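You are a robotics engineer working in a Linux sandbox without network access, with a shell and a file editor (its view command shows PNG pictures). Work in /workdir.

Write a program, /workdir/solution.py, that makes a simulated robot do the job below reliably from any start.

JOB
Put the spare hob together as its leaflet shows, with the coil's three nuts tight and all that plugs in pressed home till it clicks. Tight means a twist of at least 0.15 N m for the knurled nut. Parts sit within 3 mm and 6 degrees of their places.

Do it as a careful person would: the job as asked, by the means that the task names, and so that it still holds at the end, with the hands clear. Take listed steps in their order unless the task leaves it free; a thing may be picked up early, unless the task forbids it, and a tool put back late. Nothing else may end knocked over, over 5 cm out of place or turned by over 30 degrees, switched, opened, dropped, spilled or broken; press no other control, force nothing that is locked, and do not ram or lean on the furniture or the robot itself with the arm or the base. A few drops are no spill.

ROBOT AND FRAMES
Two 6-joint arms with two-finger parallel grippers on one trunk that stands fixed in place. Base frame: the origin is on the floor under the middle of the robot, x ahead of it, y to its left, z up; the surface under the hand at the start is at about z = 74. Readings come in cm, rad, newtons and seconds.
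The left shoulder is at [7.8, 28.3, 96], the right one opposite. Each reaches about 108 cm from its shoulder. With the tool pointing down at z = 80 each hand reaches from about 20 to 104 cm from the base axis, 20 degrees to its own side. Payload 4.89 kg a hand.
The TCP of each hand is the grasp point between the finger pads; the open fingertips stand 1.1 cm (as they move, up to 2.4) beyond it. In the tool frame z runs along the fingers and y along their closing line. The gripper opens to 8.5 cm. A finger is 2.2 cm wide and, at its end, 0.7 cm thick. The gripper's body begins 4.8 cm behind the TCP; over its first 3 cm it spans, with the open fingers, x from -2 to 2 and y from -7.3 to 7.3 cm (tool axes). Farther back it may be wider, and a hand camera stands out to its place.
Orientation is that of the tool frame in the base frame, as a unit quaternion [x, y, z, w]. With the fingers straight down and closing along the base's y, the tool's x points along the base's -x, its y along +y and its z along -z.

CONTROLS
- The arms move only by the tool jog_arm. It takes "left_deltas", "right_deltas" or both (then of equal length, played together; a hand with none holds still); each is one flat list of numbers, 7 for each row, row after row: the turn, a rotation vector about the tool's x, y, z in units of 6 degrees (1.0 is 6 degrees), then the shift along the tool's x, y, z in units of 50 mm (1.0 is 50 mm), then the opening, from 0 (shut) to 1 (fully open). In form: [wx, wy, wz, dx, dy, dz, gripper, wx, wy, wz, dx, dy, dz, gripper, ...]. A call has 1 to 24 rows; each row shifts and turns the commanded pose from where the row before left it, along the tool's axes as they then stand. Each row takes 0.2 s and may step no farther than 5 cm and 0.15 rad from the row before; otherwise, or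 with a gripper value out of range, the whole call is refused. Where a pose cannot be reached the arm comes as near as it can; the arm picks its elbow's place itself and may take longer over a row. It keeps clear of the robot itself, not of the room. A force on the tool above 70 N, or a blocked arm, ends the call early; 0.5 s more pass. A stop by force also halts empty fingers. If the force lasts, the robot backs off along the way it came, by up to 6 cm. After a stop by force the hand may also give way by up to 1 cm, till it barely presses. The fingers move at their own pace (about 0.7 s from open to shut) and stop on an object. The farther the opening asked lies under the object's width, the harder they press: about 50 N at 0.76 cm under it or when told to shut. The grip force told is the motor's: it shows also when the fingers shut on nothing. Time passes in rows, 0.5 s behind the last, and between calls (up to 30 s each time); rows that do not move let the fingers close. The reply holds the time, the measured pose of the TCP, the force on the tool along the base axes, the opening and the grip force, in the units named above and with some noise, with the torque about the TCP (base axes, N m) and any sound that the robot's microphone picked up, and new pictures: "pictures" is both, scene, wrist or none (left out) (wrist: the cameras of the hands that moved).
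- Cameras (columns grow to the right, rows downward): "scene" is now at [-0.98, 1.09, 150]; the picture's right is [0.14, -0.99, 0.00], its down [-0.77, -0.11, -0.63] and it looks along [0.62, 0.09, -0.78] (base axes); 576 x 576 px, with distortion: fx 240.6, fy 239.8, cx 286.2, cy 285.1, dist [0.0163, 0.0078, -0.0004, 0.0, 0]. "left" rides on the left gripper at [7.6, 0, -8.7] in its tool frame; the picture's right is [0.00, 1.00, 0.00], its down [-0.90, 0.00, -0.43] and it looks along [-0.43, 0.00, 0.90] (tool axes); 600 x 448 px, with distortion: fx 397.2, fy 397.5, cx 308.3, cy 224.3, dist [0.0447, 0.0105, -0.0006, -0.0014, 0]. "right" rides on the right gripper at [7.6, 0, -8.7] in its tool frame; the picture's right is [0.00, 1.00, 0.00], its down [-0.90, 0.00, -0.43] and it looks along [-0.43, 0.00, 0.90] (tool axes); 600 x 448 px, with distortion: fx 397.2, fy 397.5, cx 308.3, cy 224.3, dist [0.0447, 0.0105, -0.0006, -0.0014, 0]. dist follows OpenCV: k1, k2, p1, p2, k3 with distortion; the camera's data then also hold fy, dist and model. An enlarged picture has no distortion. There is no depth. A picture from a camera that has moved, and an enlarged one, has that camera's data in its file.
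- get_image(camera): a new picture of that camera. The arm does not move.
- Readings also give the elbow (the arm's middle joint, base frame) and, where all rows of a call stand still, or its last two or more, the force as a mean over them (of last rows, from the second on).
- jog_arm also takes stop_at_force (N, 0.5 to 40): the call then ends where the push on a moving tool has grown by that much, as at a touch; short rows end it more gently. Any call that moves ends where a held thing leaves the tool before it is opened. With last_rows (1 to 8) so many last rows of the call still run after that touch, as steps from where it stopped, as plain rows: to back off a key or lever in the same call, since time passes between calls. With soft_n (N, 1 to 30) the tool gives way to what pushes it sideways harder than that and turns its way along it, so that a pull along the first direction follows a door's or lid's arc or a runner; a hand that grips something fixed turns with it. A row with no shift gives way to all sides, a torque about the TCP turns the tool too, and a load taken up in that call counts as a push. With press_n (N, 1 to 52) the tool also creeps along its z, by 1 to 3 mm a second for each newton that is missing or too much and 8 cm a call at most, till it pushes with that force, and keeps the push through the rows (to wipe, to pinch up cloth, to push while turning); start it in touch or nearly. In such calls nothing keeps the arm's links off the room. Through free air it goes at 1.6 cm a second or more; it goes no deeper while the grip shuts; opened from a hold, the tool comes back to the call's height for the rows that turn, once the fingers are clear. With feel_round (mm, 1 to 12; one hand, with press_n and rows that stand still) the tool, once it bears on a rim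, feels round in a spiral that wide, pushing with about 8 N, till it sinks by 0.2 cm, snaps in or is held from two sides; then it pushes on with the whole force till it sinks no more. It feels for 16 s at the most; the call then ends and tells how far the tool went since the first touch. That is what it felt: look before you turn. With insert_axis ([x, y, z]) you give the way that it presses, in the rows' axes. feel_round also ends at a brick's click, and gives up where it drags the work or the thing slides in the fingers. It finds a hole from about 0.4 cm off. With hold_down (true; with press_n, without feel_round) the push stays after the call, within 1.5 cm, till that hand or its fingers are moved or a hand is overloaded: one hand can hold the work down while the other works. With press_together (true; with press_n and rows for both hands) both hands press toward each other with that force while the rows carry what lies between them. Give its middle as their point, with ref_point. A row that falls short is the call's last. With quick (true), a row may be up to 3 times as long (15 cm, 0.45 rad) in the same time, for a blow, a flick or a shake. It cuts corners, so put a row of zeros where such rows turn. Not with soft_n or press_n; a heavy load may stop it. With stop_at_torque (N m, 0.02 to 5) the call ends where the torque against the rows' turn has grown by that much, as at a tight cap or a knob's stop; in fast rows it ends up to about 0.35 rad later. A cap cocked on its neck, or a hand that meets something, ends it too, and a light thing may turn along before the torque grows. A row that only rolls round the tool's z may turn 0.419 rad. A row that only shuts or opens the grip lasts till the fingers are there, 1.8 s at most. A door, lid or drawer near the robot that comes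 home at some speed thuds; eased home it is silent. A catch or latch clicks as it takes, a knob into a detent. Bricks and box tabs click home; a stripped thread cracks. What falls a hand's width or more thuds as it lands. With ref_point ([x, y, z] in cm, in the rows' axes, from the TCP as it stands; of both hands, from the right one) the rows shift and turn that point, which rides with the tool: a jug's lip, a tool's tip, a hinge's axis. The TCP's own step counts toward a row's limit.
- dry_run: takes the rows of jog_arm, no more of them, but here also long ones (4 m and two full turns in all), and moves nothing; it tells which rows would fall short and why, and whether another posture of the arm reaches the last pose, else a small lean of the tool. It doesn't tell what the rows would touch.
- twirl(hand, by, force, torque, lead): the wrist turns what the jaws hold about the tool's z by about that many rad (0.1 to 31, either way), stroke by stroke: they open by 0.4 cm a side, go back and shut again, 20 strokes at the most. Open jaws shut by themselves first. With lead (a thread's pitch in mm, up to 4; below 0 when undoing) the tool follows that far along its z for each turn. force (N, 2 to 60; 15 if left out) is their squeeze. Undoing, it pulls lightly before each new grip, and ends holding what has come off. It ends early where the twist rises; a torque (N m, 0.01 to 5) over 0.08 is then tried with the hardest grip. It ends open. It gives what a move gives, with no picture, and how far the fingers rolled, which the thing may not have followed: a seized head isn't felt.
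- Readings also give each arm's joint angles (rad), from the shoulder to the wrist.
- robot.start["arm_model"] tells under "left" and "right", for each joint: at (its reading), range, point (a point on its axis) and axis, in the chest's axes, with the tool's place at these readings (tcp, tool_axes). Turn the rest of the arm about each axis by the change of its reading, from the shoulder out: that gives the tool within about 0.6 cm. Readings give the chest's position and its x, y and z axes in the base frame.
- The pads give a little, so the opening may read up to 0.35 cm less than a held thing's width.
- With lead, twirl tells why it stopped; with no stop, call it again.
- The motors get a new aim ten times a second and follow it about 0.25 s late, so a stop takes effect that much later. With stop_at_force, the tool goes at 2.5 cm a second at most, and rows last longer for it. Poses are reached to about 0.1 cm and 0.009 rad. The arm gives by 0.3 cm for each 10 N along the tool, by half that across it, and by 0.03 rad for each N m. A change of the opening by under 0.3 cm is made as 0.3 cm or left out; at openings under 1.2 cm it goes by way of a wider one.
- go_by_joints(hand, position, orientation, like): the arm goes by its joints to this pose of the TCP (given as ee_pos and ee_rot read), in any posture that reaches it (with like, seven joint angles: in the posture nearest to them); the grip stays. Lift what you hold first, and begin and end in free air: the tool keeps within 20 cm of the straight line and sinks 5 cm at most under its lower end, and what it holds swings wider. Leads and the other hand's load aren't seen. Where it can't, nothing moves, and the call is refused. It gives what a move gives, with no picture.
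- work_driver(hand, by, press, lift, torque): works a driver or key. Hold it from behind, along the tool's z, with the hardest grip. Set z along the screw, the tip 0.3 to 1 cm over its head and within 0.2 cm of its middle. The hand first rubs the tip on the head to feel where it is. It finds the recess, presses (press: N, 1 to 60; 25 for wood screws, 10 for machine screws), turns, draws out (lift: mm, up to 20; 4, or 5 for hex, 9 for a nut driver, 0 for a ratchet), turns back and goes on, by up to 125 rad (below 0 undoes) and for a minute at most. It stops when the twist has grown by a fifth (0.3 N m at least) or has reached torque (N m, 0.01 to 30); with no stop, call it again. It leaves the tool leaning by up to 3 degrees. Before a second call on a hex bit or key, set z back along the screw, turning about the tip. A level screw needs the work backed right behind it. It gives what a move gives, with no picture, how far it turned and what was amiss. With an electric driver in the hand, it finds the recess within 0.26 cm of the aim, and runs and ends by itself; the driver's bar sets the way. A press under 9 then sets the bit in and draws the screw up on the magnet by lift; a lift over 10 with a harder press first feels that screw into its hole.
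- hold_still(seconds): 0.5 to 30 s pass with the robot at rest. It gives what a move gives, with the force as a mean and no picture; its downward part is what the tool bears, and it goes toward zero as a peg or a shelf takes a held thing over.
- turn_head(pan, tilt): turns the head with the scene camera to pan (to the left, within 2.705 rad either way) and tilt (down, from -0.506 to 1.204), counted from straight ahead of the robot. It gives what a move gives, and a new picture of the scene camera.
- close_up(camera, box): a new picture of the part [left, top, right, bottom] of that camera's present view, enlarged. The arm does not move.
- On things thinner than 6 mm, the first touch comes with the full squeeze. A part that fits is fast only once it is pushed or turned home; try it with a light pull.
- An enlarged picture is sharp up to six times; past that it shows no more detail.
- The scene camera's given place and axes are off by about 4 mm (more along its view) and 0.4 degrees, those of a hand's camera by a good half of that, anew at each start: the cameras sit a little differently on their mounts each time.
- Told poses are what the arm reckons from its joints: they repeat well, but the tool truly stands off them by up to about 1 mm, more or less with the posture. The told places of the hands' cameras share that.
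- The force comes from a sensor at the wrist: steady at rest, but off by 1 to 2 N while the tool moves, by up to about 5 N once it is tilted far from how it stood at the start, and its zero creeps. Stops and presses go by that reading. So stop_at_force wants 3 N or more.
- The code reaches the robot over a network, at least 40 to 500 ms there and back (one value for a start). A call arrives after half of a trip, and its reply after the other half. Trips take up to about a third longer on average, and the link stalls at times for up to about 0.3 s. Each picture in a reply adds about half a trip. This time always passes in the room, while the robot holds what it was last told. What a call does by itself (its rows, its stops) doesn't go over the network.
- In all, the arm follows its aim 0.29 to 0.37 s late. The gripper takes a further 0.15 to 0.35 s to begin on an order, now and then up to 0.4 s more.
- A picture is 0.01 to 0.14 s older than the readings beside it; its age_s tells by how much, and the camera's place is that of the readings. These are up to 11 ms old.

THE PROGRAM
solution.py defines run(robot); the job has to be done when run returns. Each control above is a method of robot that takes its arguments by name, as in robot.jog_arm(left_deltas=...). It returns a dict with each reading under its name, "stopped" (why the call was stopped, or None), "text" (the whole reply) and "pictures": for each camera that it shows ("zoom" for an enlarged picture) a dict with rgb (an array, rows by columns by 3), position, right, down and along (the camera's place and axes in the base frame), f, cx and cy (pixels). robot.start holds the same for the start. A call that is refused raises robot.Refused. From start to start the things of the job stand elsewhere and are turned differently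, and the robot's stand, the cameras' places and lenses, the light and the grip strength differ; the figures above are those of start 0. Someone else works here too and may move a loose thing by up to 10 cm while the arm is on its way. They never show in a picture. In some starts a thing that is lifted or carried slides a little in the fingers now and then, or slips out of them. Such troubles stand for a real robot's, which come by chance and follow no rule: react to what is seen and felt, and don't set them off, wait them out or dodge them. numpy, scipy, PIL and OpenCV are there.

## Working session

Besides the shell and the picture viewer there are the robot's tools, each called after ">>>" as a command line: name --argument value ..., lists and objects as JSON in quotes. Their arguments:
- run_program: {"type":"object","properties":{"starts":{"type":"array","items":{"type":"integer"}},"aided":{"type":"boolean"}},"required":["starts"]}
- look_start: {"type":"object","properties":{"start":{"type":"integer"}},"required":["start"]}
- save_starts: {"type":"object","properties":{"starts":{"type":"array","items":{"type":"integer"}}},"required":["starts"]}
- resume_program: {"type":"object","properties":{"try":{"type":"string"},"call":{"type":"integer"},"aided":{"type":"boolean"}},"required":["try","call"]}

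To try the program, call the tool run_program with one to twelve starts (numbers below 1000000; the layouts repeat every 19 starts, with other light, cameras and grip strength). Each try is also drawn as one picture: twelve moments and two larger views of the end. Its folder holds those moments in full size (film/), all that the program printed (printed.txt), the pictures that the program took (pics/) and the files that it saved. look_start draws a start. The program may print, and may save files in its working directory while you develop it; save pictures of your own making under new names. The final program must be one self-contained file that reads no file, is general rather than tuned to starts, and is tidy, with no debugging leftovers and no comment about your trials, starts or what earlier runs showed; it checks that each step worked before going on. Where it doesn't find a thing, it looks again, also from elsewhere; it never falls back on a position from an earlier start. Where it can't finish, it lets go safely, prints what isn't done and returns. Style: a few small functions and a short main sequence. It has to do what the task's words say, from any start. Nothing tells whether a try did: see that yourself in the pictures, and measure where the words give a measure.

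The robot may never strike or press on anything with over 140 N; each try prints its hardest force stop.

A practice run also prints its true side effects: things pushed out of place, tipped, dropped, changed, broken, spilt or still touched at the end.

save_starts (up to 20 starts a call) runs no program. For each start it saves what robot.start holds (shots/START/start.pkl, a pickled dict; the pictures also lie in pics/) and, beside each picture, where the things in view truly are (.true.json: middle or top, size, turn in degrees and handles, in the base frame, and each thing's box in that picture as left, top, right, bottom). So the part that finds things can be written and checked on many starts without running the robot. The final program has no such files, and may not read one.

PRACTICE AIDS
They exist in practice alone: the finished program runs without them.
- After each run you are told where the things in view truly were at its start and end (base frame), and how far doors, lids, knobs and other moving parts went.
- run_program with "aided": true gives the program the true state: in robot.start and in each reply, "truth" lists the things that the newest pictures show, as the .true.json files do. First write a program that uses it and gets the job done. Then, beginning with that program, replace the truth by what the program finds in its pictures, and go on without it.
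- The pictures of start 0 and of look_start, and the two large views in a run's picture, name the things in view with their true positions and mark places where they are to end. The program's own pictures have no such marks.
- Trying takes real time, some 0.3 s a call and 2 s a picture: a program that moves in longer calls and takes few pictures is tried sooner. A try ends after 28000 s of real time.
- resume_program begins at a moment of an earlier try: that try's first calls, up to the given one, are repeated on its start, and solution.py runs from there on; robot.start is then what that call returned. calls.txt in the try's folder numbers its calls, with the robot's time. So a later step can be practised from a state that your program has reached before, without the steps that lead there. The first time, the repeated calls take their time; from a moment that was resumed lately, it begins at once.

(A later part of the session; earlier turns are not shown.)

```bash
cd /workdir && cat src/60_work.py dev/dbg.py dev/e1.py dev/ed.py dev/build.py dev/lg.sh
```

```text
# ---------------------------------------------------------------- moving things

LIFTS = sorted(itertools.product((0, 2, 4, 7, 10, 14, 20), repeat=2), key=lambda pair: sum(pair) + max(pair))
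LOOKOUTS = {-1: [(45, -35, 0, 0), (60, -35, 0, 12), (72, -35, 0, 25), (72, -8, 0, 25), (60, -8, 0, 12), (45, -8, 0, 0)],
            1: [(45, 20, 0, 0), (60, 20, 0, 12), (72, 20, 0, 25), (50, 24, 90, 35)]}


def log(*words):
    pass


def shot(name, view, *things):
    pass


class Worker:
    """Both hands and what they know of the room."""

    def __init__(self, robot):
        self.hands = [Hand(robot, "left", 1), Hand(robot, "right", -1)]
        self.room = Room()
        self.base = self.load = None

    # ------------------------------------------------------------ getting about

    def free_ways(self, hand, target, margin):
        """The corners of ways on which a hand, and what it holds, keep a margin from everything."""
        points = hand_points(round(hand.opening, 1), 0, margin)
        if self.load:
            points = np.vstack([points, apply(inv(self.load.grip), self.load.thing.kind.shape.skin)])
        heights = cv2.dilate(np.float32(self.room.heights([self.load.thing] if self.load else [])), disc(3 * margin)) + 0.7
        for via, (first, last) in itertools.product(([], [flat(58, 10 * hand.sign, 95) @ DOWN]), LIFTS):
            corners = [shift(z=first) @ hand.pose, *via, shift(z=last) @ target]
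            if all(clear(heights, hand, pose, points, 0) for start, end in zip(corners, corners[1:])
                   for pose in hand.way(start, end, 1.0)):
                yield corners[first == 0:] + [target] * (last > 0)

    def travel(self, hand, target):
        """Take a hand to a pose, over whatever is in the way."""
        corners = next((way for margin in (0.9, 0.1) for way in self.free_ways(hand, target, margin)), None)
        if corners is None:
            raise Trouble(f"there is no free way for the {hand.side} hand")
        stopped = hand.move(*corners, stride=2.5 if self.load else 4.0)
        if stopped or norm(hand.pose[:3, 3] - target[:3, 3]) > 1:
            raise Trouble(f"the {hand.side} hand was held up on its way ({stopped})")

    def park(self, hand):
        if hand.pose[2, 3] < 96:
            self.travel(hand, PARKS[hand.sign])
        elif norm(hand.pose[:3, 3] - PARKS[hand.sign][:3, 3]) > 2:
            hand.move(PARKS[hand.sign])

    def use(self, hand):
        """Get the other hand out of the way."""
        self.park(self.hands[hand is self.hands[0]])

    def lower(self, hand, target, force):
        """Go straight to a pose, slowly at the end, unless something is in the way. Returns how far short it ended."""
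        near = shift(z=0.8) @ target
        if hand.pose[2, 3] < near[2, 3] + 0.3 or not hand.move(near, stride=0.5, stop_at_force=force):
            hand.move(target, stride=0.2, stop_at_force=force)
        return hand.pose[2, 3] - target[2, 3]

    # ------------------------------------------------------------ looking

    def survey(self, offset=0, wanted=None):
        """Look over the table from above, all of it or until a wanted kind has turned up."""
        for hand in self.hands[::-1]:
            self.use(hand)
            self.park(hand)
            hand.opening = WIDE
            along_wall = [(55, None, -90, 0), (78, None, -90, 0)] * (hand.sign > 0)
            for x, y, yaw, slant in LOOKOUTS[hand.sign] + along_wall:
                hand.move(eyeing([x - abs(offset), y + offset if y else self.room.wall - 12, 112], 0, yaw, slant))
                self.room.inspect(hand)
                if wanted and not self.room.lacks(wanted):
                    return

    def look_round(self, point, kind):
        """Look at the surroundings of a point from some sides, until a kind has turned up."""
        heights, points = self.room.heights(), hand_points(WIDE, 0.2, 1.5)
        for yaw in (0, 70, -70):
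            poses = [(hand, eyeing([*point[:2], self.room.level], 34, yaw, slant))
                     for slant in (10, 25, 40) for hand in self.hands]
            hand, pose = next((entry for entry in poses if clear(heights, *entry, points)), (None, None))
            if hand and self.room.lacks(kind):
                self.use(hand)
                hand.opening = WIDE
                self.travel(hand, pose)
                self.room.inspect(hand)

    def find(self, kind):
        """The loose thing of a kind that is known best."""
        for offset, least in ((6, 0.68), (-6, 0.68), (None, 0.62)):
            found = [thing for thing in self.room.things if thing.seat is None and thing.score > least
                     and thing.kind in ([kind, CRADLE] if kind is FUSE and not self.room.counts[FUSE] else [kind])]
            if found:
                return max(found, key=lambda thing: thing.score)
            if offset:
                self.survey(offset, CRADLE if kind is FUSE and not self.room.counts[FUSE] else kind)
        raise Trouble(f"the {kind.name} is nowhere to be seen")

    def sight(self, hand, thing):
        """Look again at a thing under the hand. Returns whether it lies as it was thought to."""
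        view, kind = hand.look(np.vstack(thing.hulls())), thing.kind
        pose, score = fit([view], kind.shape, thing.pose)
        log("sight", kind.name, score, (pose - thing.pose)[:2, 3], wrapped(yaw_of(pose) - yaw_of(thing.pose)))
        shot("sight", view, Thing(kind, pose))
        if score < 0.55:
            raise Trouble(f"the {kind.name} is not where it was")
        flipped = kind in PLUGS and wrong_way_up(view, kind, pose)
        thing.score = max(thing.score, score)
        thing.pose = pose @ shift(z=PLUGS[kind][1]) @ turn(X * 180) if flipped else pose
        return not flipped

    def sight_load(self):
        """Find how the held thing really sits between the fingers."""
        hand, kind, pose = self.load.hand, self.load.thing.kind, inv(self.load.grip)
        view = hand.look(apply(hand.pose @ pose, kind.shape.skin)).within(hand.pose)
        loose = 0.15 + 0.04 * kind.shape.radius
        seen, score = fit([view], kind.shape, pose, np.array([loose, loose / 3, loose, 1, 4, 1]))
        log("held", score, (seen - pose)[:3, 3], turn_of(seen @ inv(pose)))
        shot("held", view, Thing(kind, seen))
        if score > 0.5:
            self.load = self.load._replace(grip=inv(seen))

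    def sight_base(self, hand):
        """Where the base is, with all that is on it, as this hand sees it from where it is now."""
        view, base = hand.look(), self.base
        seated = [thing for thing in self.room.things if thing.seat is not None]
        hob = Kind("hob", Group([(UPRIGHT, BASE.shape)] + [(thing.seat, thing.kind.shape) for thing in seated]), None, period=360)
        if self.load:
            view.screens += [(hand.pose @ inv(self.load.grip), self.load.thing.kind.shape.solids)]
        slack = np.array([1, 1, 0.15, 0.4, 0.4, 5])
        pose, score = fit([view], hob.shape, base.pose, slack)
        if score < 0.55:
            moved, _ = locate(view, hob, [shift(z=self.room.level)], base.middle, 12)
            pose, score = max((pose, score), fit([view], hob.shape, moved, slack), key=lambda found: found[1])
        log("base", score, (pose - base.pose)[:3, 3], turn_of(pose @ inv(base.pose)))
        shot("base", view, Thing(hob, pose))
        if score < 0.45:
            raise Trouble("the base is not where it was")
        base.pose = flat(*pose[:2, 3], self.room.level, yaw_of(pose))
        for thing in seated:
            thing.pose = base.pose @ thing.seat
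        return pose

    def in_place(self, hand, thing):
        """Whether a part that has just been let go is seen in its seat."""
        hand.grip(WIDE)
        seat = self.sight_base(hand) @ thing.seat
        view = hand.look(np.vstack(thing.hulls()))
        view.screens += [(other.pose, other.kind.shape.solids) for other in self.room.things
                         if other.seat is not None and other is not thing]
        pose, score = fit([view], thing.kind.shape, seat)
        log("review", score, (pose - seat)[:2, 3], wrapped(yaw_of(pose) - yaw_of(seat)))
        shot("review", view, Thing(thing.kind, pose))
        return score > 0.45 and norm((pose - seat)[:2, 3]) < 0.3

    # ------------------------------------------------------------ handling

    def check_grip(self, move):
        if not -0.4 < move.hand.gap - move.width < 0.3:
            raise Slip(f"the hand does not hold the {move.thing.kind.name}")

    def take(self, move):
        hand, thing = move.hand, move.thing
        hand.settle(shift(z=3) @ thing.pose @ move.grip)
        short = self.lower(hand, thing.pose @ move.grip, 6)
        if short > 0.25:
            raise Trouble(f"the fingers met something at the {thing.kind.name}")
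        if move.play:
            hand.grip(move.width - (0.25 if thing.kind in (CRADLE, FUSE) else 0.8))
            log("grip", short, hand.gap, move.width, hand.reading("gripper_force"))
            self.check_grip(move)

    def let_go(self, move):
        move.hand.grip(move.width + 2 * move.play)
        move.hand.move(shift(z=4) @ move.hand.pose, stride=1.5)
        self.load = None

    def drag(self, move):
        hand, thing = move.hand, move.thing
        hand.jog([pose @ move.grip for pose in dragged_through(thing.pose, move.target)], stop_at_force=25)
        reached = hand.pose @ inv(move.grip)
        thing.pose = flat(*reached[:2, 3], self.room.level, yaw_of(reached))
        self.let_go(move)

    def carry(self, target):
        """Bring the load to just over a pose. Returns how high over it the load is clear of everything."""
        hand, thing = self.load.hand, self.load.thing
        under = apply(target, thing.kind.shape.skin)
        rise = (cv2.dilate(np.float32(self.room.heights([thing])), disc(2))[cells_of(under)] - under[:, 2]).max()
        self.travel(hand, shift(z=rise + 1.2) @ target @ self.load.grip)
        self.check_grip(self.load)
        return rise

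    def put_down(self, target):
        self.carry(target)
        move = self.load
        log("put", self.lower(move.hand, shift(z=-0.4) @ target @ move.grip, 4), move.hand.reading("force"))
        move.thing.pose = target
        self.let_go(move)

    def push(self, hand, force):
        """Push straight down with a force, and ease off again."""
        bottom = shift(z=-0.8 - 0.06 * force) @ hand.pose
        if not hand.move(bottom, stride=0.2, stop_at_force=force):
            hand.move(shift(z=hand.pose[2, 3] - bottom[2, 3]) @ hand.pose, stride=0.5)

    def thread(self, hand, tool):
        """Lower the load onto its pegs or pins, feeling round for them if need be. Returns whether they went in."""
        for feeling in (False, True):
            if feeling:
                hand.jog([hand.pose] * 2, press_n=8, feel_round=3, insert_axis=(-hand.pose[2, :3]).tolist())
                log("felt", (hand.pose - tool)[:3, 3])
                tool = shift(*(hand.pose - tool)[:2, 3]) @ tool
            for force in (5, 10):
                short = self.lower(hand, tool, force)
                log("lowered", short, hand.reading("force"), bool(hand.reply["stopped"]))
                if short < 0.65:
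                    return True
        return False

    def press_home(self, hand):
        """Push harder and harder until something clicks. Returns whether it did."""
        for force in (12, 24, 38):
            if not hand.clicked:
                self.push(hand, force)
                log("pushed", force, hand.pose[2, 3], hand.clicked)
        return hand.clicked

    def press_on(self, thing):
        """Press a part home with the shut fingertips."""
        hand = self.hands[0]
        tool = min((thing.pose @ tips @ shift(z=-fingertip(0)) for tips, _, _ in holds(CLICKING[thing.kind], 0, ACROSS)),
                   key=lambda pose: abs(wrapped(yaw_of(pose) + 30)))
        self.use(hand)
        hand.grip(0)
        self.travel(hand, shift(z=4) @ tool)
        self.sight_base(hand)
        tool = shift(*(apply(thing.pose, CLICKING[thing.kind]) - tool[:3, 3])[:2]) @ tool
        hand.settle(shift(z=1.5) @ tool)
        log("tips", self.lower(hand, tool, 5))
        hand.clicked = False
        clicked = self.press_home(hand)
        hand.move(shift(z=5) @ tool, stride=1.5)
        return clicked

    def tighten(self, hand, tool):
        """Run a nut down its post. Returns whether it is tight."""
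        self.push(hand, 5)
        for height in (0.3, 0.1, 0.1, 0.1, 0.1, 0.1):
            stopped = hand.order("twirl", hand=hand.side, by=16, lead=1.0, torque=0.25)
            log("twirl", hand.pose[2, 3] - tool[2, 3], hand.reading("force"), hand.gap)
            if stopped:
                return "twist" in stopped
            hand.opening = hand.gap
            hand.move(shift(z=tool[2, 3] + height - hand.pose[2, 3]) @ hand.pose, stride=0.2, stop_at_force=5)
        return False

    def set_on(self, seat):
        """Bring the load over its seat and lower it onto what is to hold it. Returns the tool pose in which it is home."""
        for _ in range(4):
            rise = self.carry(self.base.pose @ seat)
            self.sight_load()
            hand = self.load.hand
            tool = self.sight_base(hand) @ seat @ self.load.grip
            if norm((hand.pose - tool)[:2, 3]) < 1.5:
                hand.settle(shift(z=rise + 0.5) @ tool)
                log("aim", (hand.pose - tool)[:2, 3], turn_of(hand.pose @ inv(tool)))
                hand.clicked = False
                if self.thread(hand, shift(z=0.6 * (self.load.thing.kind is NUT)) @ tool):
                    return tool
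                hand.move(shift(z=rise + 1.2) @ tool, stride=1.0)
        raise Trouble(f"the {self.load.thing.kind.name} does not go on")

    def seat(self, target):
        move, seat = self.load, inv(self.base.pose) @ target
        hand, thing, tool = move.hand, move.thing, self.set_on(seat)
        if thing.kind is NUT:
            fast = self.tighten(hand, tool)
        elif thing.kind in CLICKING:
            fast = self.press_home(hand)
        else:
            fast = True
            self.push(hand, 8)
        log("seated", fast, hand.pose[2, 3] - tool[2, 3])
        thing.seat, thing.pose = seat, self.base.pose @ seat
        self.let_go(move)
        if not self.in_place(hand, thing) or not (fast or thing.kind in CLICKING and self.press_on(thing)):
            thing.seat = None
            raise Trouble(f"the {thing.kind.name} does not sit right")

    def perform(self, move):
        """Make one move. Returns whether it was made: it is not when a closer look calls for another plan."""
        hand, thing = move.hand, move.thing
        log("MOVE", hand.side, thing.kind.name, move.use, move.play, thing.middle, move.target[:2, 3])
        self.use(hand)
        hand.opening = min(move.width + 2 * move.play, WIDE)
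        self.travel(hand, hover(thing.pose @ move.grip))
        if not self.sight(hand, thing):
            return False
        self.take(move)
        if move.use == DRAG:
            self.drag(move)
            return True
        if thing.kind is CRADLE:
            self.room.things.append(Thing(CRADLE, thing.pose))
            thing.kind, self.room.counts[FUSE] = FUSE, 1
        self.load = move
        hand.move(shift(z=1.5) @ hand.pose, stride=0.5)
        (self.seat if move.use == SEAT else self.put_down)(move.target)
        return True

    def recover(self, move, trouble):
        """Put back what is still held, or else look for the thing anew."""
        hand, thing = move.hand, move.thing
        self.room.shunned.append(thing.pose @ move.grip)
        if self.load and not isinstance(trouble, Slip):
            return self.put_down(thing.pose)
        self.let_go(move)
        self.room.things.remove(thing)
        self.look_round(hand.pose[:3, 3], thing.kind)

    def bring(self, kind, goals, seating):
        """Move a thing of a kind to one of the poses that goals gives."""
        self.room.shunned = []
        for _ in range(16):
            move = plan(self.room, self.hands, self.find(kind), goals(), seating)
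            try:
                if self.perform(move) and (move.use == SEAT or move.thing.kind is BASE):
                    return
            except Trouble as trouble:
                print(trouble)
                log("TROUBLE", trouble, move.hand.pose[:3, 3])
                self.recover(move, trouble)
        raise Trouble(f"the {kind.name} would not go to its place")

    def prepare(self):
        """Find the things, and pull the base within reach."""
        for hand in self.hands:
            log("calibrated", hand.calibrate())
        self.survey()
        log("room", [(t.kind.name, *t.middle[:2].round().tolist(), round(float(t.score), 2)) for t in self.room.things])
        self.base = self.find(BASE)
        if beyond_reach(self.base.pose) > 0:
            self.bring(BASE, lambda: [shift(-beyond_reach(self.base.pose) - 0.3) @ self.base.pose], False)

    def retire(self):
        """Put down what is held and take both hands away."""
        if self.load:
            self.put_down(self.load.thing.pose)
        for hand in sorted(self.hands, key=lambda hand: hand.pose[2, 3]):
            self.park(hand)

# ---- debugging helpers
import pickle, os, time as _time
np.set_printoptions(precision=2, suppress=True, linewidth=170)
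_n = [0]
def log(*words):
    with open('log.txt', 'a') as f: print(*[f'{w:.2f}' if isinstance(w, (float, np.floating)) else w for w in words], file=f)
def shot(name, view, *things):
    _n[0] += 1
    im = (255 * (np.clip(view.rgb[:, :, ::-1], 0, 255) / 255.) ** .75).astype(np.uint8).copy()
    for t in things:
        for u in view.outline(t.kind.shape, t.pose)[1]: cv2.circle(im, tuple((u * 16).astype(int)), 13, (255, 0, 255), -1, cv2.LINE_AA, 4)
    cv2.imwrite(f's{_n[0]:03}_{name}.jpg', im)
    pickle.dump(dict(pose=view.pose, f=view.f, centre=view.centre, png=cv2.imencode('.png', view.rgb.astype(np.uint8))[1], screens=view.screens, things=[(t.kind.name, t.pose) for t in things]), open(f's{_n[0]:03}_{name}.pkl', 'wb'))
    log(f'  [s{_n[0]:03}]')
KN = {k.name: k for k in SMALL + LARGE + [FUSE]}
def loadroom(s):
    th, bare, known, wall, front = pickle.load(open(f'/workdir/tmp/room{s}.pkl', 'rb'))
    room = Room(); room.bare, room.known, room.wall, room.front = bare, known, wall, front
    room.things = [Thing(CRADLE, p @ shift(z=.88), sc) if n == 'cradle' else Thing(KN[n], p, sc) for n, p, sc in th]
    return room

class Spy:
    """counts calls, logs unusual reply lines"""
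    def __init__(s, robot, n=0): s.r, s.n, s.start, s.Refused = robot, n, robot.start, robot.Refused
    def __getattr__(s, name):
        def call(**kw):
            rep = getattr(s.r, name)(**kw); s.n += 1
            if name != 'close_up':
                odd = [l for l in rep['text'].split('\n') if l and not l.startswith(('time', 'left_', 'right_', 'chest', 'head pan', 'left joints', 'right joints')) and 'by as much as was asked' not in l]
                if odd: log(f'   #{s.n}', name, ' / '.join(odd)[:330])
            return rep
        return call
def dump(w, tag):
    r = w.room
    d = dict(n=w.hands[0].robot.n, room={k: v for k, v in r.__dict__.items() if k not in ('things', 'counts')}, counts={k.name: v for k, v in r.counts.items()},
             things=[{**t.__dict__, 'kind': t.kind.name} for t in r.things],
             hands=[{k: v for k, v in h.__dict__.items() if k != 'robot'} for h in w.hands])
    for h in d['hands']: h['reply'] = {k: v for k, v in h['reply'].items() if k != 'pictures'}
    import gzip; pickle.dump(d, gzip.open(f'state_{tag}.pkl', 'wb', 1)); log(f'== state {tag} at call {d["n"]}')
def restore(robot, path):
    import gzip; d = pickle.load(gzip.open(path, 'rb'))
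    spy = Spy(robot, d['n']); spy.start = dict(robot.start, pictures={h['side']: h['lens'] for h in d['hands']})
    w = Worker(spy); w.room.__dict__.update(d['room']); w.room.counts = {KN[k]: v for k, v in d['counts'].items()}
    for t in d['things']:
        th = Thing(None, None); th.__dict__.update(t); th.kind = KN[t['kind']]; w.room.things.append(th)
    for h, e in zip(w.hands, d['hands']): h.__dict__.update(e)
    w.base = next(t for t in w.room.things if t.kind is BASE)
    return w

FROM = None
def run(robot):
    t0 = _time.time()
    if FROM: w = restore(robot, f'/workdir/runs/{FROM[0]}/state_{FROM[1]}.pkl')
    else: w = Worker(Spy(robot))
    i = -1
    try:
        if not FROM: w.prepare()
        for i, step in enumerate(STEPS):
            if FROM and i < FROM[1]: continue
            dump(w, i); log('real', round(_time.time() - t0), 'cpu', round(_time.process_time()))
            w.bring(step[0], lambda: seats(w.base.pose, step), True)
        dump(w, 19); print('ALL DONE')
    except Trouble as e: print('GAVE UP', i, e); log('GAVE UP', i, e)
    w.retire()
def sub(f,a,b,n=1):
    f='/workdir/'+f; s=open(f).read(); assert s.count(a)==n,(f,a,s.count(a)); open(f,'w').write(s.replace(a,b))
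def between(f,a,b,new):
    """replace from the start of a up to (not including) b"""
    f='/workdir/'+f; s=open(f).read(); i=s.index(a); j=s.index(b,i) if b else len(s); open(f,'w').write(s[:i]+new+s[j:])
# usage: build.py [extra files...]  -> solution.py ; modules named on the command line with a leading '-' are left out
import sys,glob,os
skip=[a[1:] for a in sys.argv[1:] if a.startswith('-')]
files=[f for f in sorted(glob.glob('/workdir/src/*.py')) if not any(os.path.basename(f).startswith(s) for s in skip)]+[a for a in sys.argv[1:] if not a.startswith('-')]
src=''.join(open(f).read() for f in files)
compile(src,'solution.py','exec')
open('/workdir/solution.py','w').write(src); print(len(src.splitlines()),'lines')
# compact view of a log: lg.sh run [from-pattern] [grep -v pattern]
awk -v p="${2:-.}" '$0~p{f=1} f' runs/$1*/log.txt | tr '\n' '|' | sed 's/|  \[s/ [s/g; s/  */ /g; s/\[ /[/g; s/ \]/]/g' | tr '|' '\n' | grep -Ev "${3:-^zzz}" | cut -c1-${4:-330}
```

```bash
cd /workdir; cat dev/off.py dev/t_plan.py dev/mont.py; ls runs runs/016_start2 | head -100
```

```text
import sys,glob,pickle,os,time,json
for f in sorted(glob.glob('/workdir/src/*.py')): exec(compile(open(f).read(),f,'exec'))
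np.set_printoptions(precision=3,suppress=True,linewidth=170)
def mkview(d,mount=np.eye(4)):
    T=d['told']; v=View(dict(right=T[:3,0],down=T[:3,1],along=T[:3,2],position=T[:3,3],f=d['f'],cx=d['centre'][0],cy=d['centre'][1],rgb=d['rgb']),mount,[(d['tool'],fingers(d['gap']))])
    v.tool,v.gap,v.side,v.name=d['tool'],d['gap'],d['side'],d['name']; return v
def sweep(s): return [mkview(d) for d in pickle.load(open(sorted(glob.glob(f'/workdir/runs/*_start{s}/sweep.pkl'))[-1],'rb'))]
def draw(v,items=(),gamma=.75,text=None):
    im=(255*(np.clip(v.rgb[:,:,::-1],0,255)/255.)**gamma).astype(np.uint8).copy()
    for sh,T in items:
        for u in v.outline(sh,T)[1]: cv2.circle(im,tuple((u*16).astype(int)),13,(255,0,255),-1,cv2.LINE_AA,4)
    cv2.putText(im,text or getattr(v,'name',''),(4,14),0,.45,(0,255,255),1)
    return im
def save(ims,cols=3,sc=1,f='/workdir/tmp/a.png'):
    H=max(i.shape[0] for i in ims);W=max(i.shape[1] for i in ims);rows=(len(ims)+cols-1)//cols
    M=np.zeros((H*rows,W*cols,3),np.uint8)
    for k,i in enumerate(ims): M[k//cols*H:k//cols*H+i.shape[0],k%cols*W:k%cols*W+i.shape[1]]=i if i.ndim==3 else i[...,None]
    cv2.imwrite(f,cv2.resize(M,None,fx=sc,fy=sc,interpolation=cv2.INTER_AREA))

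class FakeHand:
    """replays one recorded lookout"""
    def __init__(s,d):
        s.d=d; s.pose=d['tool']; s.gap=d['gap']; s.side=d['side']; s.big=None; s.zooms=0
    def look(s,points=None):
        d=s.d; v=mkview(d,d['mount'])
        if points is None: return v
        s.zooms+=1
        if s.big is None:
            K=3; s.f=d['f']*K; s.c=(d['centre']+.5)*K-.5
            H,W=d['rgb'].shape[:2]; s.big=cv2.resize(d['rgb'],None,fx=K,fy=K,interpolation=cv2.INTER_CUBIC)
            for f,c,png in d['tiles']:
                im=cv2.imdecode(png,1); k=s.f/f
                M=np.array([[k,0,s.c[0]-k*c[0]],[0,k,s.c[1]-k*c[1]]])
                cv2.warpAffine(im,M,(W*K,H*K),s.big,cv2.INTER_CUBIC,cv2.BORDER_TRANSPARENT)
        px=v.project(points); size=v.size
        low=np.clip(px.min(0)-15,0,size-100); high=np.clip(px.max(0)+15,low+100,size)
        l,h=(low*3).astype(int),(high*3).astype(int)
        e=dict(d); e['rgb']=s.big[l[1]:h[1],l[0]:h[0]]; k=min(600/(h-l)[0],600/(h-l)[1])
        e['rgb']=cv2.resize(e['rgb'],None,fx=k,fy=k,interpolation=cv2.INTER_CUBIC if k>1 else cv2.INTER_AREA)
        e['f']=s.f*k; e['centre']=(s.c-l+.5)*k-.5
        return mkview(e,d['mount'])
def recs(s): return pickle.load(open(f'/workdir/runs/009_start{s}/sweep.pkl','rb'))
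def truth(s):
    d=json.load(open(f'/workdir/shots/{s}/pics/000_scene.true.json'))
    return d if isinstance(d,list) else d['things']
def loadshot(f):
    d=pickle.load(open(f,'rb')); T=d['pose']
    v=View(dict(right=T[:3,0],down=T[:3,1],along=T[:3,2],position=T[:3,3],f=d['f'],cx=d['centre'][0],cy=d['centre'][1],rgb=cv2.imdecode(d['png'],1)),np.eye(4),d['screens'])
    v.things=d['things']; v.name=os.path.basename(f)[:-4]; return v
def kind_of(solids): return next((k for k in SMALL+LARGE if len(k.shape.solids)==len(solids) and np.allclose(k.shape.solids[0][2],solids[0][2]) and np.allclose(k.shape.solids[0][1],solids[0][1])),None)
exec(open('/workdir/dev/off.py').read())
KN={k.name:k for k in SMALL+LARGE}
def loadroom(s):
    th,bare,known,wall,front=pickle.load(open(f'/workdir/tmp/room{s}.pkl','rb'))
    room=Room(); room.bare,room.known,room.wall,room.front=bare,known,wall,front
    room.things=[Thing(CRADLE,p@shift(z=.88),sc) if n=='cradle' else Thing(KN[n],p,sc) for n,p,sc in th]
    return room
class H:
    def __init__(s,side,sign): s.side,s.sign=side,sign
def why(room,hands,thing,poses):
    P=Planner(room,hands,thing); res=collections.Counter(); best=None
    for pose in poses:
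      for grip,width,use in P.grips(pose,pose,0):
        tool=pose@grip; h=hands[0]; arm=posture(h.sign,shift(z=5)@tool)
        if not arm: res['reach']+=1; continue
        if abs(arm[1])>168: res['roll']+=1; continue
        b=(posture(h.sign,tool)[0][:,None]+7.5*BALL).reshape(-1,3); d=b[:,2]-P.heights[cells_of(b)]
        if d.min()<0: res['ball']+=1; continue
        loc=hand_points(width,*LEEWAYS[1]); pts=apply(tool,loc); d=pts[:,2]-P.heights[cells_of(pts)]
        if d.min()>0: res['ok']+=1; continue
        res['hand']+=1
        if best is None or (d<0).sum()<best[0]: k=d.argmin(); best=((d<0).sum(),d.min().round(2),loc[k].round(1).tolist(),pts[k].round(1).tolist())
    return dict(res),best
if __name__=='__main__':
  for s in map(int,sys.argv[1:]):
    room=loadroom(s); hands=[H('left',1),H('right',-1)]; t0=time.time(); out=[]
    base=next(t for t in room.things if t.kind is BASE)
    def bring(thing,goals,seating):
        for _ in range(7):
            t1=time.time()
            try: m=plan(room,hands,thing,goals,seating)
            except Trouble as e: out.append(f'\n  FAIL {thing.kind.name} {thing.middle.round(0)} pick {why(room,hands,thing,[thing.pose])} seat {why(room,hands,thing,goals)}\n'); break
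            if m.use<SEAT or m.play<.5 or m.hand.sign<0:
                out.append(f"{m.hand.side[0].upper()}{'=' if m.use==SEAT else '>'}{m.thing.kind.name[:4]}{'' if m.play>.5 else '!'}{('D' if m.play else 'HOOK') if m.use==DRAG else ''}"+('' if m.use==SEAT else f"({m.target[0,3]:.0f},{m.target[1,3]:.0f}{','+str(round(yaw_of(m.target))) if m.thing.kind is COVER else ''})")+(f"{tilt_of(m.thing.pose@m.grip):.0f}/{tilt_of(m.target@m.grip):.0f}" if tilt_of(m.thing.pose@m.grip)>1 else '')+(f'[{time.time()-t1:.0f}s]' if time.time()-t1>3 else ''))
            m.thing.pose=m.target
            if m.thing is thing and any(m.target is g for g in goals): return
        thing.pose=goals[0]
    g=beyond_reach(base.pose)
    if g>0: bring(base,[shift(-g-.3)@base.pose],False)
    for step in STEPS:
        thing=max((t for t in room.things if t.kind is step[0] and t.seat is None),key=lambda t:t.score)
        if step[0] is CRADLE: left=Thing(CRADLE,thing.pose); left.seat=1
        bring(thing,seats(base.pose,step),True); thing.seat=1
        if step[0] is CRADLE: thing.kind=FUSE; room.things.append(left)
    print(s,f'{time.time()-t0:.0f}s',' '.join(out),flush=True)
import sys,cv2,numpy as np
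# usage: mont.py out cols scale files...
out,cols,sc=sys.argv[1],int(sys.argv[2]),float(sys.argv[3])
ims=[]
for f in sys.argv[4:]:
    im=cv2.imread(f)
    if im is None: print('missing',f); continue
    im=cv2.resize(im,None,fx=sc,fy=sc,interpolation=cv2.INTER_AREA if sc<1 else cv2.INTER_CUBIC)
    im=(255*(im/255.)**0.75).astype(np.uint8)
    cv2.putText(im,f.split('/')[-1][:-4],(4,14),0,0.45,(0,255,255),1); ims.append(im)
H=max(i.shape[0] for i in ims);W=max(i.shape[1] for i in ims)
rows=(len(ims)+cols-1)//cols
M=np.zeros((H*rows,W*cols,3),np.uint8)
for k,i in enumerate(ims): M[k//cols*H:k//cols*H+i.shape[0],k%cols*W:k%cols*W+i.shape[1]]=i
cv2.imwrite(out,M)
runs:
002_start0
003_start0
004_start0
005_start0
006_start0
007_start0
007_start1
008_start0
008_start1
008_start10
008_start11
008_start2
008_start3
008_start4
008_start5
008_start6
008_start7
008_start8
008_start9
009_start10
009_start11
009_start12
009_start13
009_start14
009_start15
009_start16
009_start17
009_start18
009_start7
009_start8
009_start9
010_start11
011_start11
012_start11
013_start11
014_start11
015_start11
016_start0
016_start10
016_start12
016_start2

runs/016_start2:
calls.txt
film
film.png
log.txt
pics
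printed.txt
s001_sight.jpg
s001_sight.pkl
s002_held.jpg
s002_held.pkl
s003_base.jpg
s003_base.pkl
s004_base.jpg
s004_base.pkl
s005_review.jpg
s005_review.pkl
s006_sight.jpg
s006_sight.pkl
s007_sight.jpg
s007_sight.pkl
s008_held.jpg
s008_held.pkl
s009_base.jpg
s009_base.pkl
s010_base.jpg
s010_base.pkl
s011_review.jpg
s011_review.pkl
s012_sight.jpg
s012_sight.pkl
s013_sight.jpg
s013_sight.pkl
s014_held.jpg
s014_held.pkl
s015_base.jpg
s015_base.pkl
s016_base.jpg
s016_base.pkl
s017_review.jpg
s017_review.pkl
s018_sight.jpg
s018_sight.pkl
s019_sight.jpg
s019_sight.pkl
s020_held.jpg
s020_held.pkl
s021_base.jpg
s021_base.pkl
s022_base.jpg
s022_base.pkl
s023_review.jpg
s023_review.pkl
s024_sight.jpg
s024_sight.pkl
s025_sight.jpg
s025_sight.pkl
```

```bash
cd /workdir && bash dev/lg.sh 016_start2 "state 16" "^real" 220 | head -70; ls runs/016_start2/*.jpg | tail -22 | xargs -n1 basename | tr '\n' ' '
```

```text
== state 16 at call 672
MOVE left red cap 2 0.60 [49.58 -25.18 74.56] [79.42 13.29]
sight red cap 0.97 [0.06 0.07] 2.76 [s093]
grip 0.09 1.68 1.68 47.90
held 0.90 [-0.03 0.02 0.07] [0.08 -0.75 0.] [s094]
base 0.71 [0.01 -0.01 -0.01] [-0.19 -0. 0.05] [s095]
aim [-0.04 0.01] [0.11 -0.29 0.15]
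lowered 0.01 [1.0, -0.5, 1.8] False
 #686 jog_arm heard: snap
pushed 12 81.71 True
seated True -0.14
base 0.73 [-0.03 -0.01 -0.04] [-0.16 -0.42 -0.09] [s096]
review 0.97 [0. -0.] -8.45 [s097]
== state 17 at call 691
MOVE left cover 2 0.60 [84. 40. 80.58] [77. 13.27]
sight cover 0.70 [0.13 0.01] 0.04 [s098]
grip 0.03 2.00 2.00 60.60
held 0.75 [-0.14 0.09 0.19] [0.07 -2.34 0.24] [s099]
base 0.00 [0. 0. 0.] [0. 0. -0.] [s100]
TROUBLE the base is not where it was [87.89 13.22 91.55]
put 0.61 [0.4, 0.7, -2.8]
MOVE left cover 2 0.60 [84.13 40.01 80.58] [77. 13.27]
sight cover 0.73 [-0.03 -0.03] 0.31 [s101]
grip 0.06 2.00 2.00 61.00
held 0.81 [0.01 0.02 0.38] [0.04 -1.03 -0.07] [s102]
base 0.00 [0. 0. 0.] [0. 0. -0.] [s103]
TROUBLE the base is not where it was [88. 13.64 91.71]
put 0.27 [0.9, -0.2, -4.4]
MOVE left cover 2 0.60 [84.09 39.99 80.58] [77. 13.27]
sight cover 0.74 [0.27 -0.05] -0.19 [s104]
grip 0.04 2.00 2.00 60.80
held 0.80 [0.28 -0. 0.2] [0.16 0.66 0.06] [s105]
base 0.00 [0. 0. 0.] [0. 0. -0.] [s106]
TROUBLE the base is not where it was [87.94 12.84 91.7]
put 0.24 [1.5, 0.2, -2.0]
MOVE left cover 2 0.60 [84.36 39.93 80.58] [77. 13.27]
sight cover 0.76 [0.16 0.07] -0.16 [s107]
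grip 0.05 2.00 2.00 61.10
held 0.84 [0. 0.04 0.37] [0.06 -1.27 -0.12] [s108]
base 0.00 [0. 0. 0.] [0. 0. -0.] [s109]
TROUBLE the base is not where it was [88. 14.11 91.81]
put 0.25 [0.9, -0.2, -3.4]
MOVE left cover 2 0.60 [84.52 40.01 80.58] [77. 13.27]
sight cover 0.70 [0.29 -0.12] 0.50 [s110]
grip -0.06 2.00 2.00 60.90
TROUBLE there is no free way for the left hand [81.32 29.54 84.05]
put 0.35 [0.4, 0.1, -2.8]
MOVE left cover 2 0.60 [84.81 39.89 80.58] [77. 13.27]
sight cover 0.73 [-0.04 0.02] 0.16 [s111]
grip 0.02 2.00 2.00 60.60
held 0.76 [-0.2 0.09 0.21] [0.05 -2.5 0.43] [s112]
base 0.00 [0. 0. 0.] [0. 0. -0.] [s113]
TROUBLE the base is not where it was [88. 13.21 91.54]
put 0.55 [1.5, 0.0, -3.7]
MOVE left cover 2 0.60 [84.77 39.91 80.58] [77. 13.27]
sight cover 0.70 [0.1 0.02] 0.84 [s114]
grip 0.03 2.00 2.00 60.70
held 0.82 [-0.08 0.03 0.29] [0.03 -1.34 -0.08] [s115]
base 0.00 [0. 0. 0.] [0. 0. -0.] [s116]
TROUBLE the base is not where it was [87.93 13.61 91.77]
put 0.33 [1.5, 0.8, -3.7]
MOVE left cover 2 0.60 [84.87 39.93 80.58] [77. 13.27]
sight cover 0.70 [0.24 -0.02] -0.37 [s117]
grip 0.10 2.00 2.00 61.10
held 0.80 [0.25 0.02 0.22] [0.29 0.19 0.03] [s118]
base 0.00 [0. 0. 0.] [0. 0. -0.] [s119]
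TROUBLE the base is not where it was [87.96 13. 91.63]
put 0.28 [0.9, 0.6, -3.0]
MOVE left cover 2 0.60 [85.11 39.9 80.58] [77. 13.27]
sight cover 0.73 [0.22 -0.04] -0.27 [s120]
s118_held.jpg s119_base.jpg s120_sight.jpg s121_held.jpg s122_base.jpg s123_sight.jpg s124_held.jpg s125_base.jpg s126_sight.jpg s127_held.jpg s128_base.jpg s129_sight.jpg s130_sight.jpg s131_held.jpg s132_base.jpg s133_sight.jpg s134_sight.jpg s135_held.jpg s136_base.jpg s137_sight.jpg s138_held.jpg s139_base.jpg 
```

```bash
cd /workdir && bash dev/lg.sh 016_start10 "state 3" "^real" 200 | head -70; echo ------; bash dev/lg.sh 016_start12 "." "^real" 250 | head -30
```

```text
== state 3 at call 262
MOVE right filter 1 0.35 [67.37 -11.46 74.6] [50. 10.]
sight filter 0.95 [0.14 -0.1] 0.28 [s019]
holes filter 1.70 0.00 [-0.14 17.88 5.75]
grip 0.05 2.61 2.60 50.00
put 0.52 [-0.4, 3.1, 3.3]
MOVE left filter 2 0.60 [50. 10. 74.85] [78.61 13.27]
sight filter 0.93 [0.12 -0.01] 0.77 [s020]
holes filter 1.70 0.01 [0.04 7.27 16.22]
grip -0.01 2.61 2.60 50.00
held 0.85 [-0.07 0. 0.08] [-0.15 -1.06 0.04] [s021]
base 0.82 [-0.01 -0. 0.01] [0.12 0.29 0.1] [s022]
aim [0.09 0.04] [-0.09 0.14 -0.16]
lowered 0.06 [3.3, 0.1, 1.4] False
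pushed 12 78.15 False
pushed 24 78.16 False
 #297 jog_arm heard: snap
pushed 38 77.99 True
seated True -0.10
base 0.75 [0. -0.01 0.02] [0.11 0.22 -0.04] [s023]
review 0.98 [-0. 0.02] 0.12 [s024]
== state 4 at call 302
MOVE left relay 2 0.60 [59.75 15.83 74.9] [82.6 13.26]
sight relay 0.95 [-0.02 -0.1] 0.05 [s025]
holes relay 1.80 -0.00 [-7.14 -0.01 16.42]
grip 0.01 1.59 1.60 37.90
held 0.39 [0.05 -0.01 -0.13] [-0.06 -3.15 -0.13] [s026]
base 0.74 [0.14 -0.01 0.] [-0.22 -0.11 -0.21] [s027]
aim [-0.02 -0.01] [0.05 0.11 0.17]
lowered 0.96 [-2.6, -0.2, 2.8] True
lowered 0.96 [-0.3, -0.4, 0.9] True
 #318 jog_arm the left tool went since the first touch: [-0.41, 0.09, 0.02] / stopped in row 2 (left hand): it sank and bears again, or is held from two sides; the commanded pose is now the measured o
felt [-0.41 0.07 0.95]
lowered 0.95 [0.0, 0.3, 0.0] True
lowered 0.89 [0.0, 0.0, 0.1] True
held 0.67 [0.16 -0.02 0.] [-0.1 -0.26 0.07] [s028]
base 0.75 [-0.13 -0. 0.03] [-0.36 -0.12 0.1] [s029]
aim [0.07 -0.07] [-0.27 -0.34 -0.4]
lowered 1.01 [0.3, -0.7, 3.1] True
lowered 1.00 [-0.3, -0.5, 1.1] True
 #330 jog_arm the left tool went since the first touch: [-0.19, -0.26, -0.11] / stopped in row 2 (left hand): it sank and bears again, or is held from two sides; the commanded pose is now the measured
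felt [-0.19 -0.17 0.87]
lowered 0.87 [-2.6, 0.2, 1.1] True
lowered 0.87 [-3.1, 0.2, 1.1] True
held 0.84 [0.05 0. -0.1] [0.3 -0.44 -0.25] [s030]
base 0.75 [-0.13 0. -0.02] [-0.63 0.04 0.09] [s031]
aim [0.09 -0.03] [0.2 0.24 0.07]
lowered 1.07 [-0.8, -0.9, 3.1] True
lowered 1.10 [0.1, -0.5, 0.8] True
 #343 jog_arm the left tool went since the first touch: [0.0, -0.04, -0.09] / stopped in row 2 (left hand): it sank and bears again, or is held from two sides; the commanded pose is now the measured o
felt [-0.04 -0.07 0.99]
lowered 0.99 [0.1, 0.0, 0.2] True
lowered 0.99 [-0.1, 0.2, 0.4] True
held 0.67 [0.01 -0.01 -0.04] [-0.07 -0.96 0.09] [s032]
base 0.73 [0.08 0.19 -0.01] [-0.25 -0.05 0.23] [s033]
aim [-0.01 -0.18] [-0.44 -0.16 -0.09]
lowered 0.77 [-3.1, -2.5, 2.9] True
lowered 0.77 [1.0, -3.7, 0.3] True
 #355 jog_arm the left tool went since the first touch: [0.06, -0.03, 0.01] / stopped in row 2 (left hand): it sank and bears again, or is held from two sides; the commanded pose is now the measured o
felt [0.06 -0.26 0.79]
lowered 0.80 [0.2, 0.3, 0.9] True
lowered 0.81 [-0.6, 0.0, 0.8] True
TROUBLE the relay does not go on [82.53 13.74 78.82]
put 1.89 [0.3, -0.3, 1.2]
MOVE left relay 2 0.60 [59.73 15.74 74.9] [82.57 13.45]
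sight relay 0.49 [0.32 -0.16] -2.46 [s034]
TROUBLE the relay is not where it was [59.75 15.73 82.1]
MOVE left relay 2 0.60 [60. 16.02 74.9] [82.57 13.45]
sight relay 0.55 [0.04 0.06] 1.99 [s035]
holes relay 1.80 0.02 [7.18 -0.1 16.41]
------
calibrated True
calibrated True
room [('nut', 59.0, -27.0, 0.84), ('nut', 49.0, -22.0, 0.85), ('spacer', 60.0, -21.0, 0.85), ('spacer', 59.0, -31.0, 0.92), ('capacitor', 82.0, -26.0, 0.84), ('capacitor', 66.0, -31.0, 0.83), ('fan', 67.0, -23.0, 0.92), ('nut', 76.0, -21.0, 0.83), ('
== state 0 at call 173
MOVE left choke 2 0.35 [49.59 14.69 74.85] [68.61 19.33]
sight choke 0.88 [0.05 -0.03] 3.93 [s001]
grip -0.05 2.99 3.00 47.80
 #183 jog_arm stopped in row 8 (left hand): the held thing left the tool; the commanded pose is now the measured one
TROUBLE something slipped out of the left hand [62.15 17.75 83.12]
GAVE UP 0 the choke is nowhere to be seen
```

```bash
cd /workdir && for r in 013_start11 016_start0 016_start2 016_start10; do echo "## $r"; awk '/^MOVE/{n=$3" "$5} /^(lowered|pushed|seated|aim)/{ if($1=="aim") printf "\n%s aim:", n; else if($1=="lowered") printf " L%s", $2; else if ($1=="pushed") printf " P%s:%s%s", $2,$3,($4=="True"?"*":""); else printf " S%s", $3 } /snap/{printf " snap"}' runs/$r/log.txt | grep -v "^spacer" | head -14; done; python3 dev/mont.py tmp/a.png 3 0.7 runs/016_start2/s098_sight.jpg runs/016_start2/s099_held.jpg runs/016_start2/s097_review.jpg runs/016_start2/s096_base.jpg runs/016_start10/s026_held.jpg runs/016_start10/s021_held.jpg
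```

```text
## 013_start11

choke 0.60 aim: L0.10
heat 2 aim: L0.39
fan 0.60 aim: L-0.00
filter 0.60 aim: L0.11 snap
relay 0.60 aim: L0.53 snap
## 016_start0

choke 0.35 aim: L0.06 S0.05
heat 2 aim: L0.04 S-0.02
fan 0.60 aim: L0.05 S-0.08
filter 0.60 aim: L0.29 P12:78.17 P24:78.17 snap P38:78.04* S-0.19
relay 0.60 aim: L0.50 P12:78.72 snap P24:78.25* S0.03
capacitor 0.60 aim: L0.46 P12:79.11 P24:79.11 P38:79.10 S0.45 P12:78.56 P24:78.56 P38:78.39 snap
capacitor 0.60 aim: L-0.31 P12:78.26 P24:78.26 P38:78.25 S-0.32 P12:79.77 P24:79.76 P38:79.75
## 016_start2

choke 0.35 aim: L0.10 S0.03
heat 2 aim: L0.63 S-0.18
fan 0.60 aim: L0.07 S-0.06
filter 0.60 aim: L0.08 P12:78.25 snap P24:78.12* S-0.06
relay 0.60 aim: L0.65 P12:78.87 P24:78.77 snap P38:78.24* S0.02
capacitor 0.60 aim: L0.40 P12:79.04 snap P24:78.61* S-0.06
capacitor 0.60 aim: L0.41 P12:79.06 P24:78.75 snap P38:78.43* S-0.26
control 2 aim: L0.25 P12:80.40 snap P24:80.29* S0.14
fuse its aim: L0.34 P12:79.01 snap P24:78.70* S-0.01
coil 0.60 aim: L-0.01 S-0.04
nut 0.60 aim: L0.08 S0.02
nut 0.60 aim: L0.02 S0.06
nut 0.60 aim: L0.04 S0.17
## 016_start10

choke 0.35 aim: L0.06 S0.06
heat 2 aim: L0.00 S-0.13
fan 0.60 aim: L0.07 S-0.14
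filter 0.60 aim: L0.06 P12:78.15 P24:78.16 snap P38:77.99* S-0.10
relay 0.60 aim: L0.96 L0.96 L0.95 L0.89
relay 0.60 aim: L1.01 L1.00 L0.87 L0.87
relay 0.60 aim: L1.07 L1.10 L0.99 L0.99
relay 0.60 aim: L0.77 L0.77 L0.80 L0.81
```

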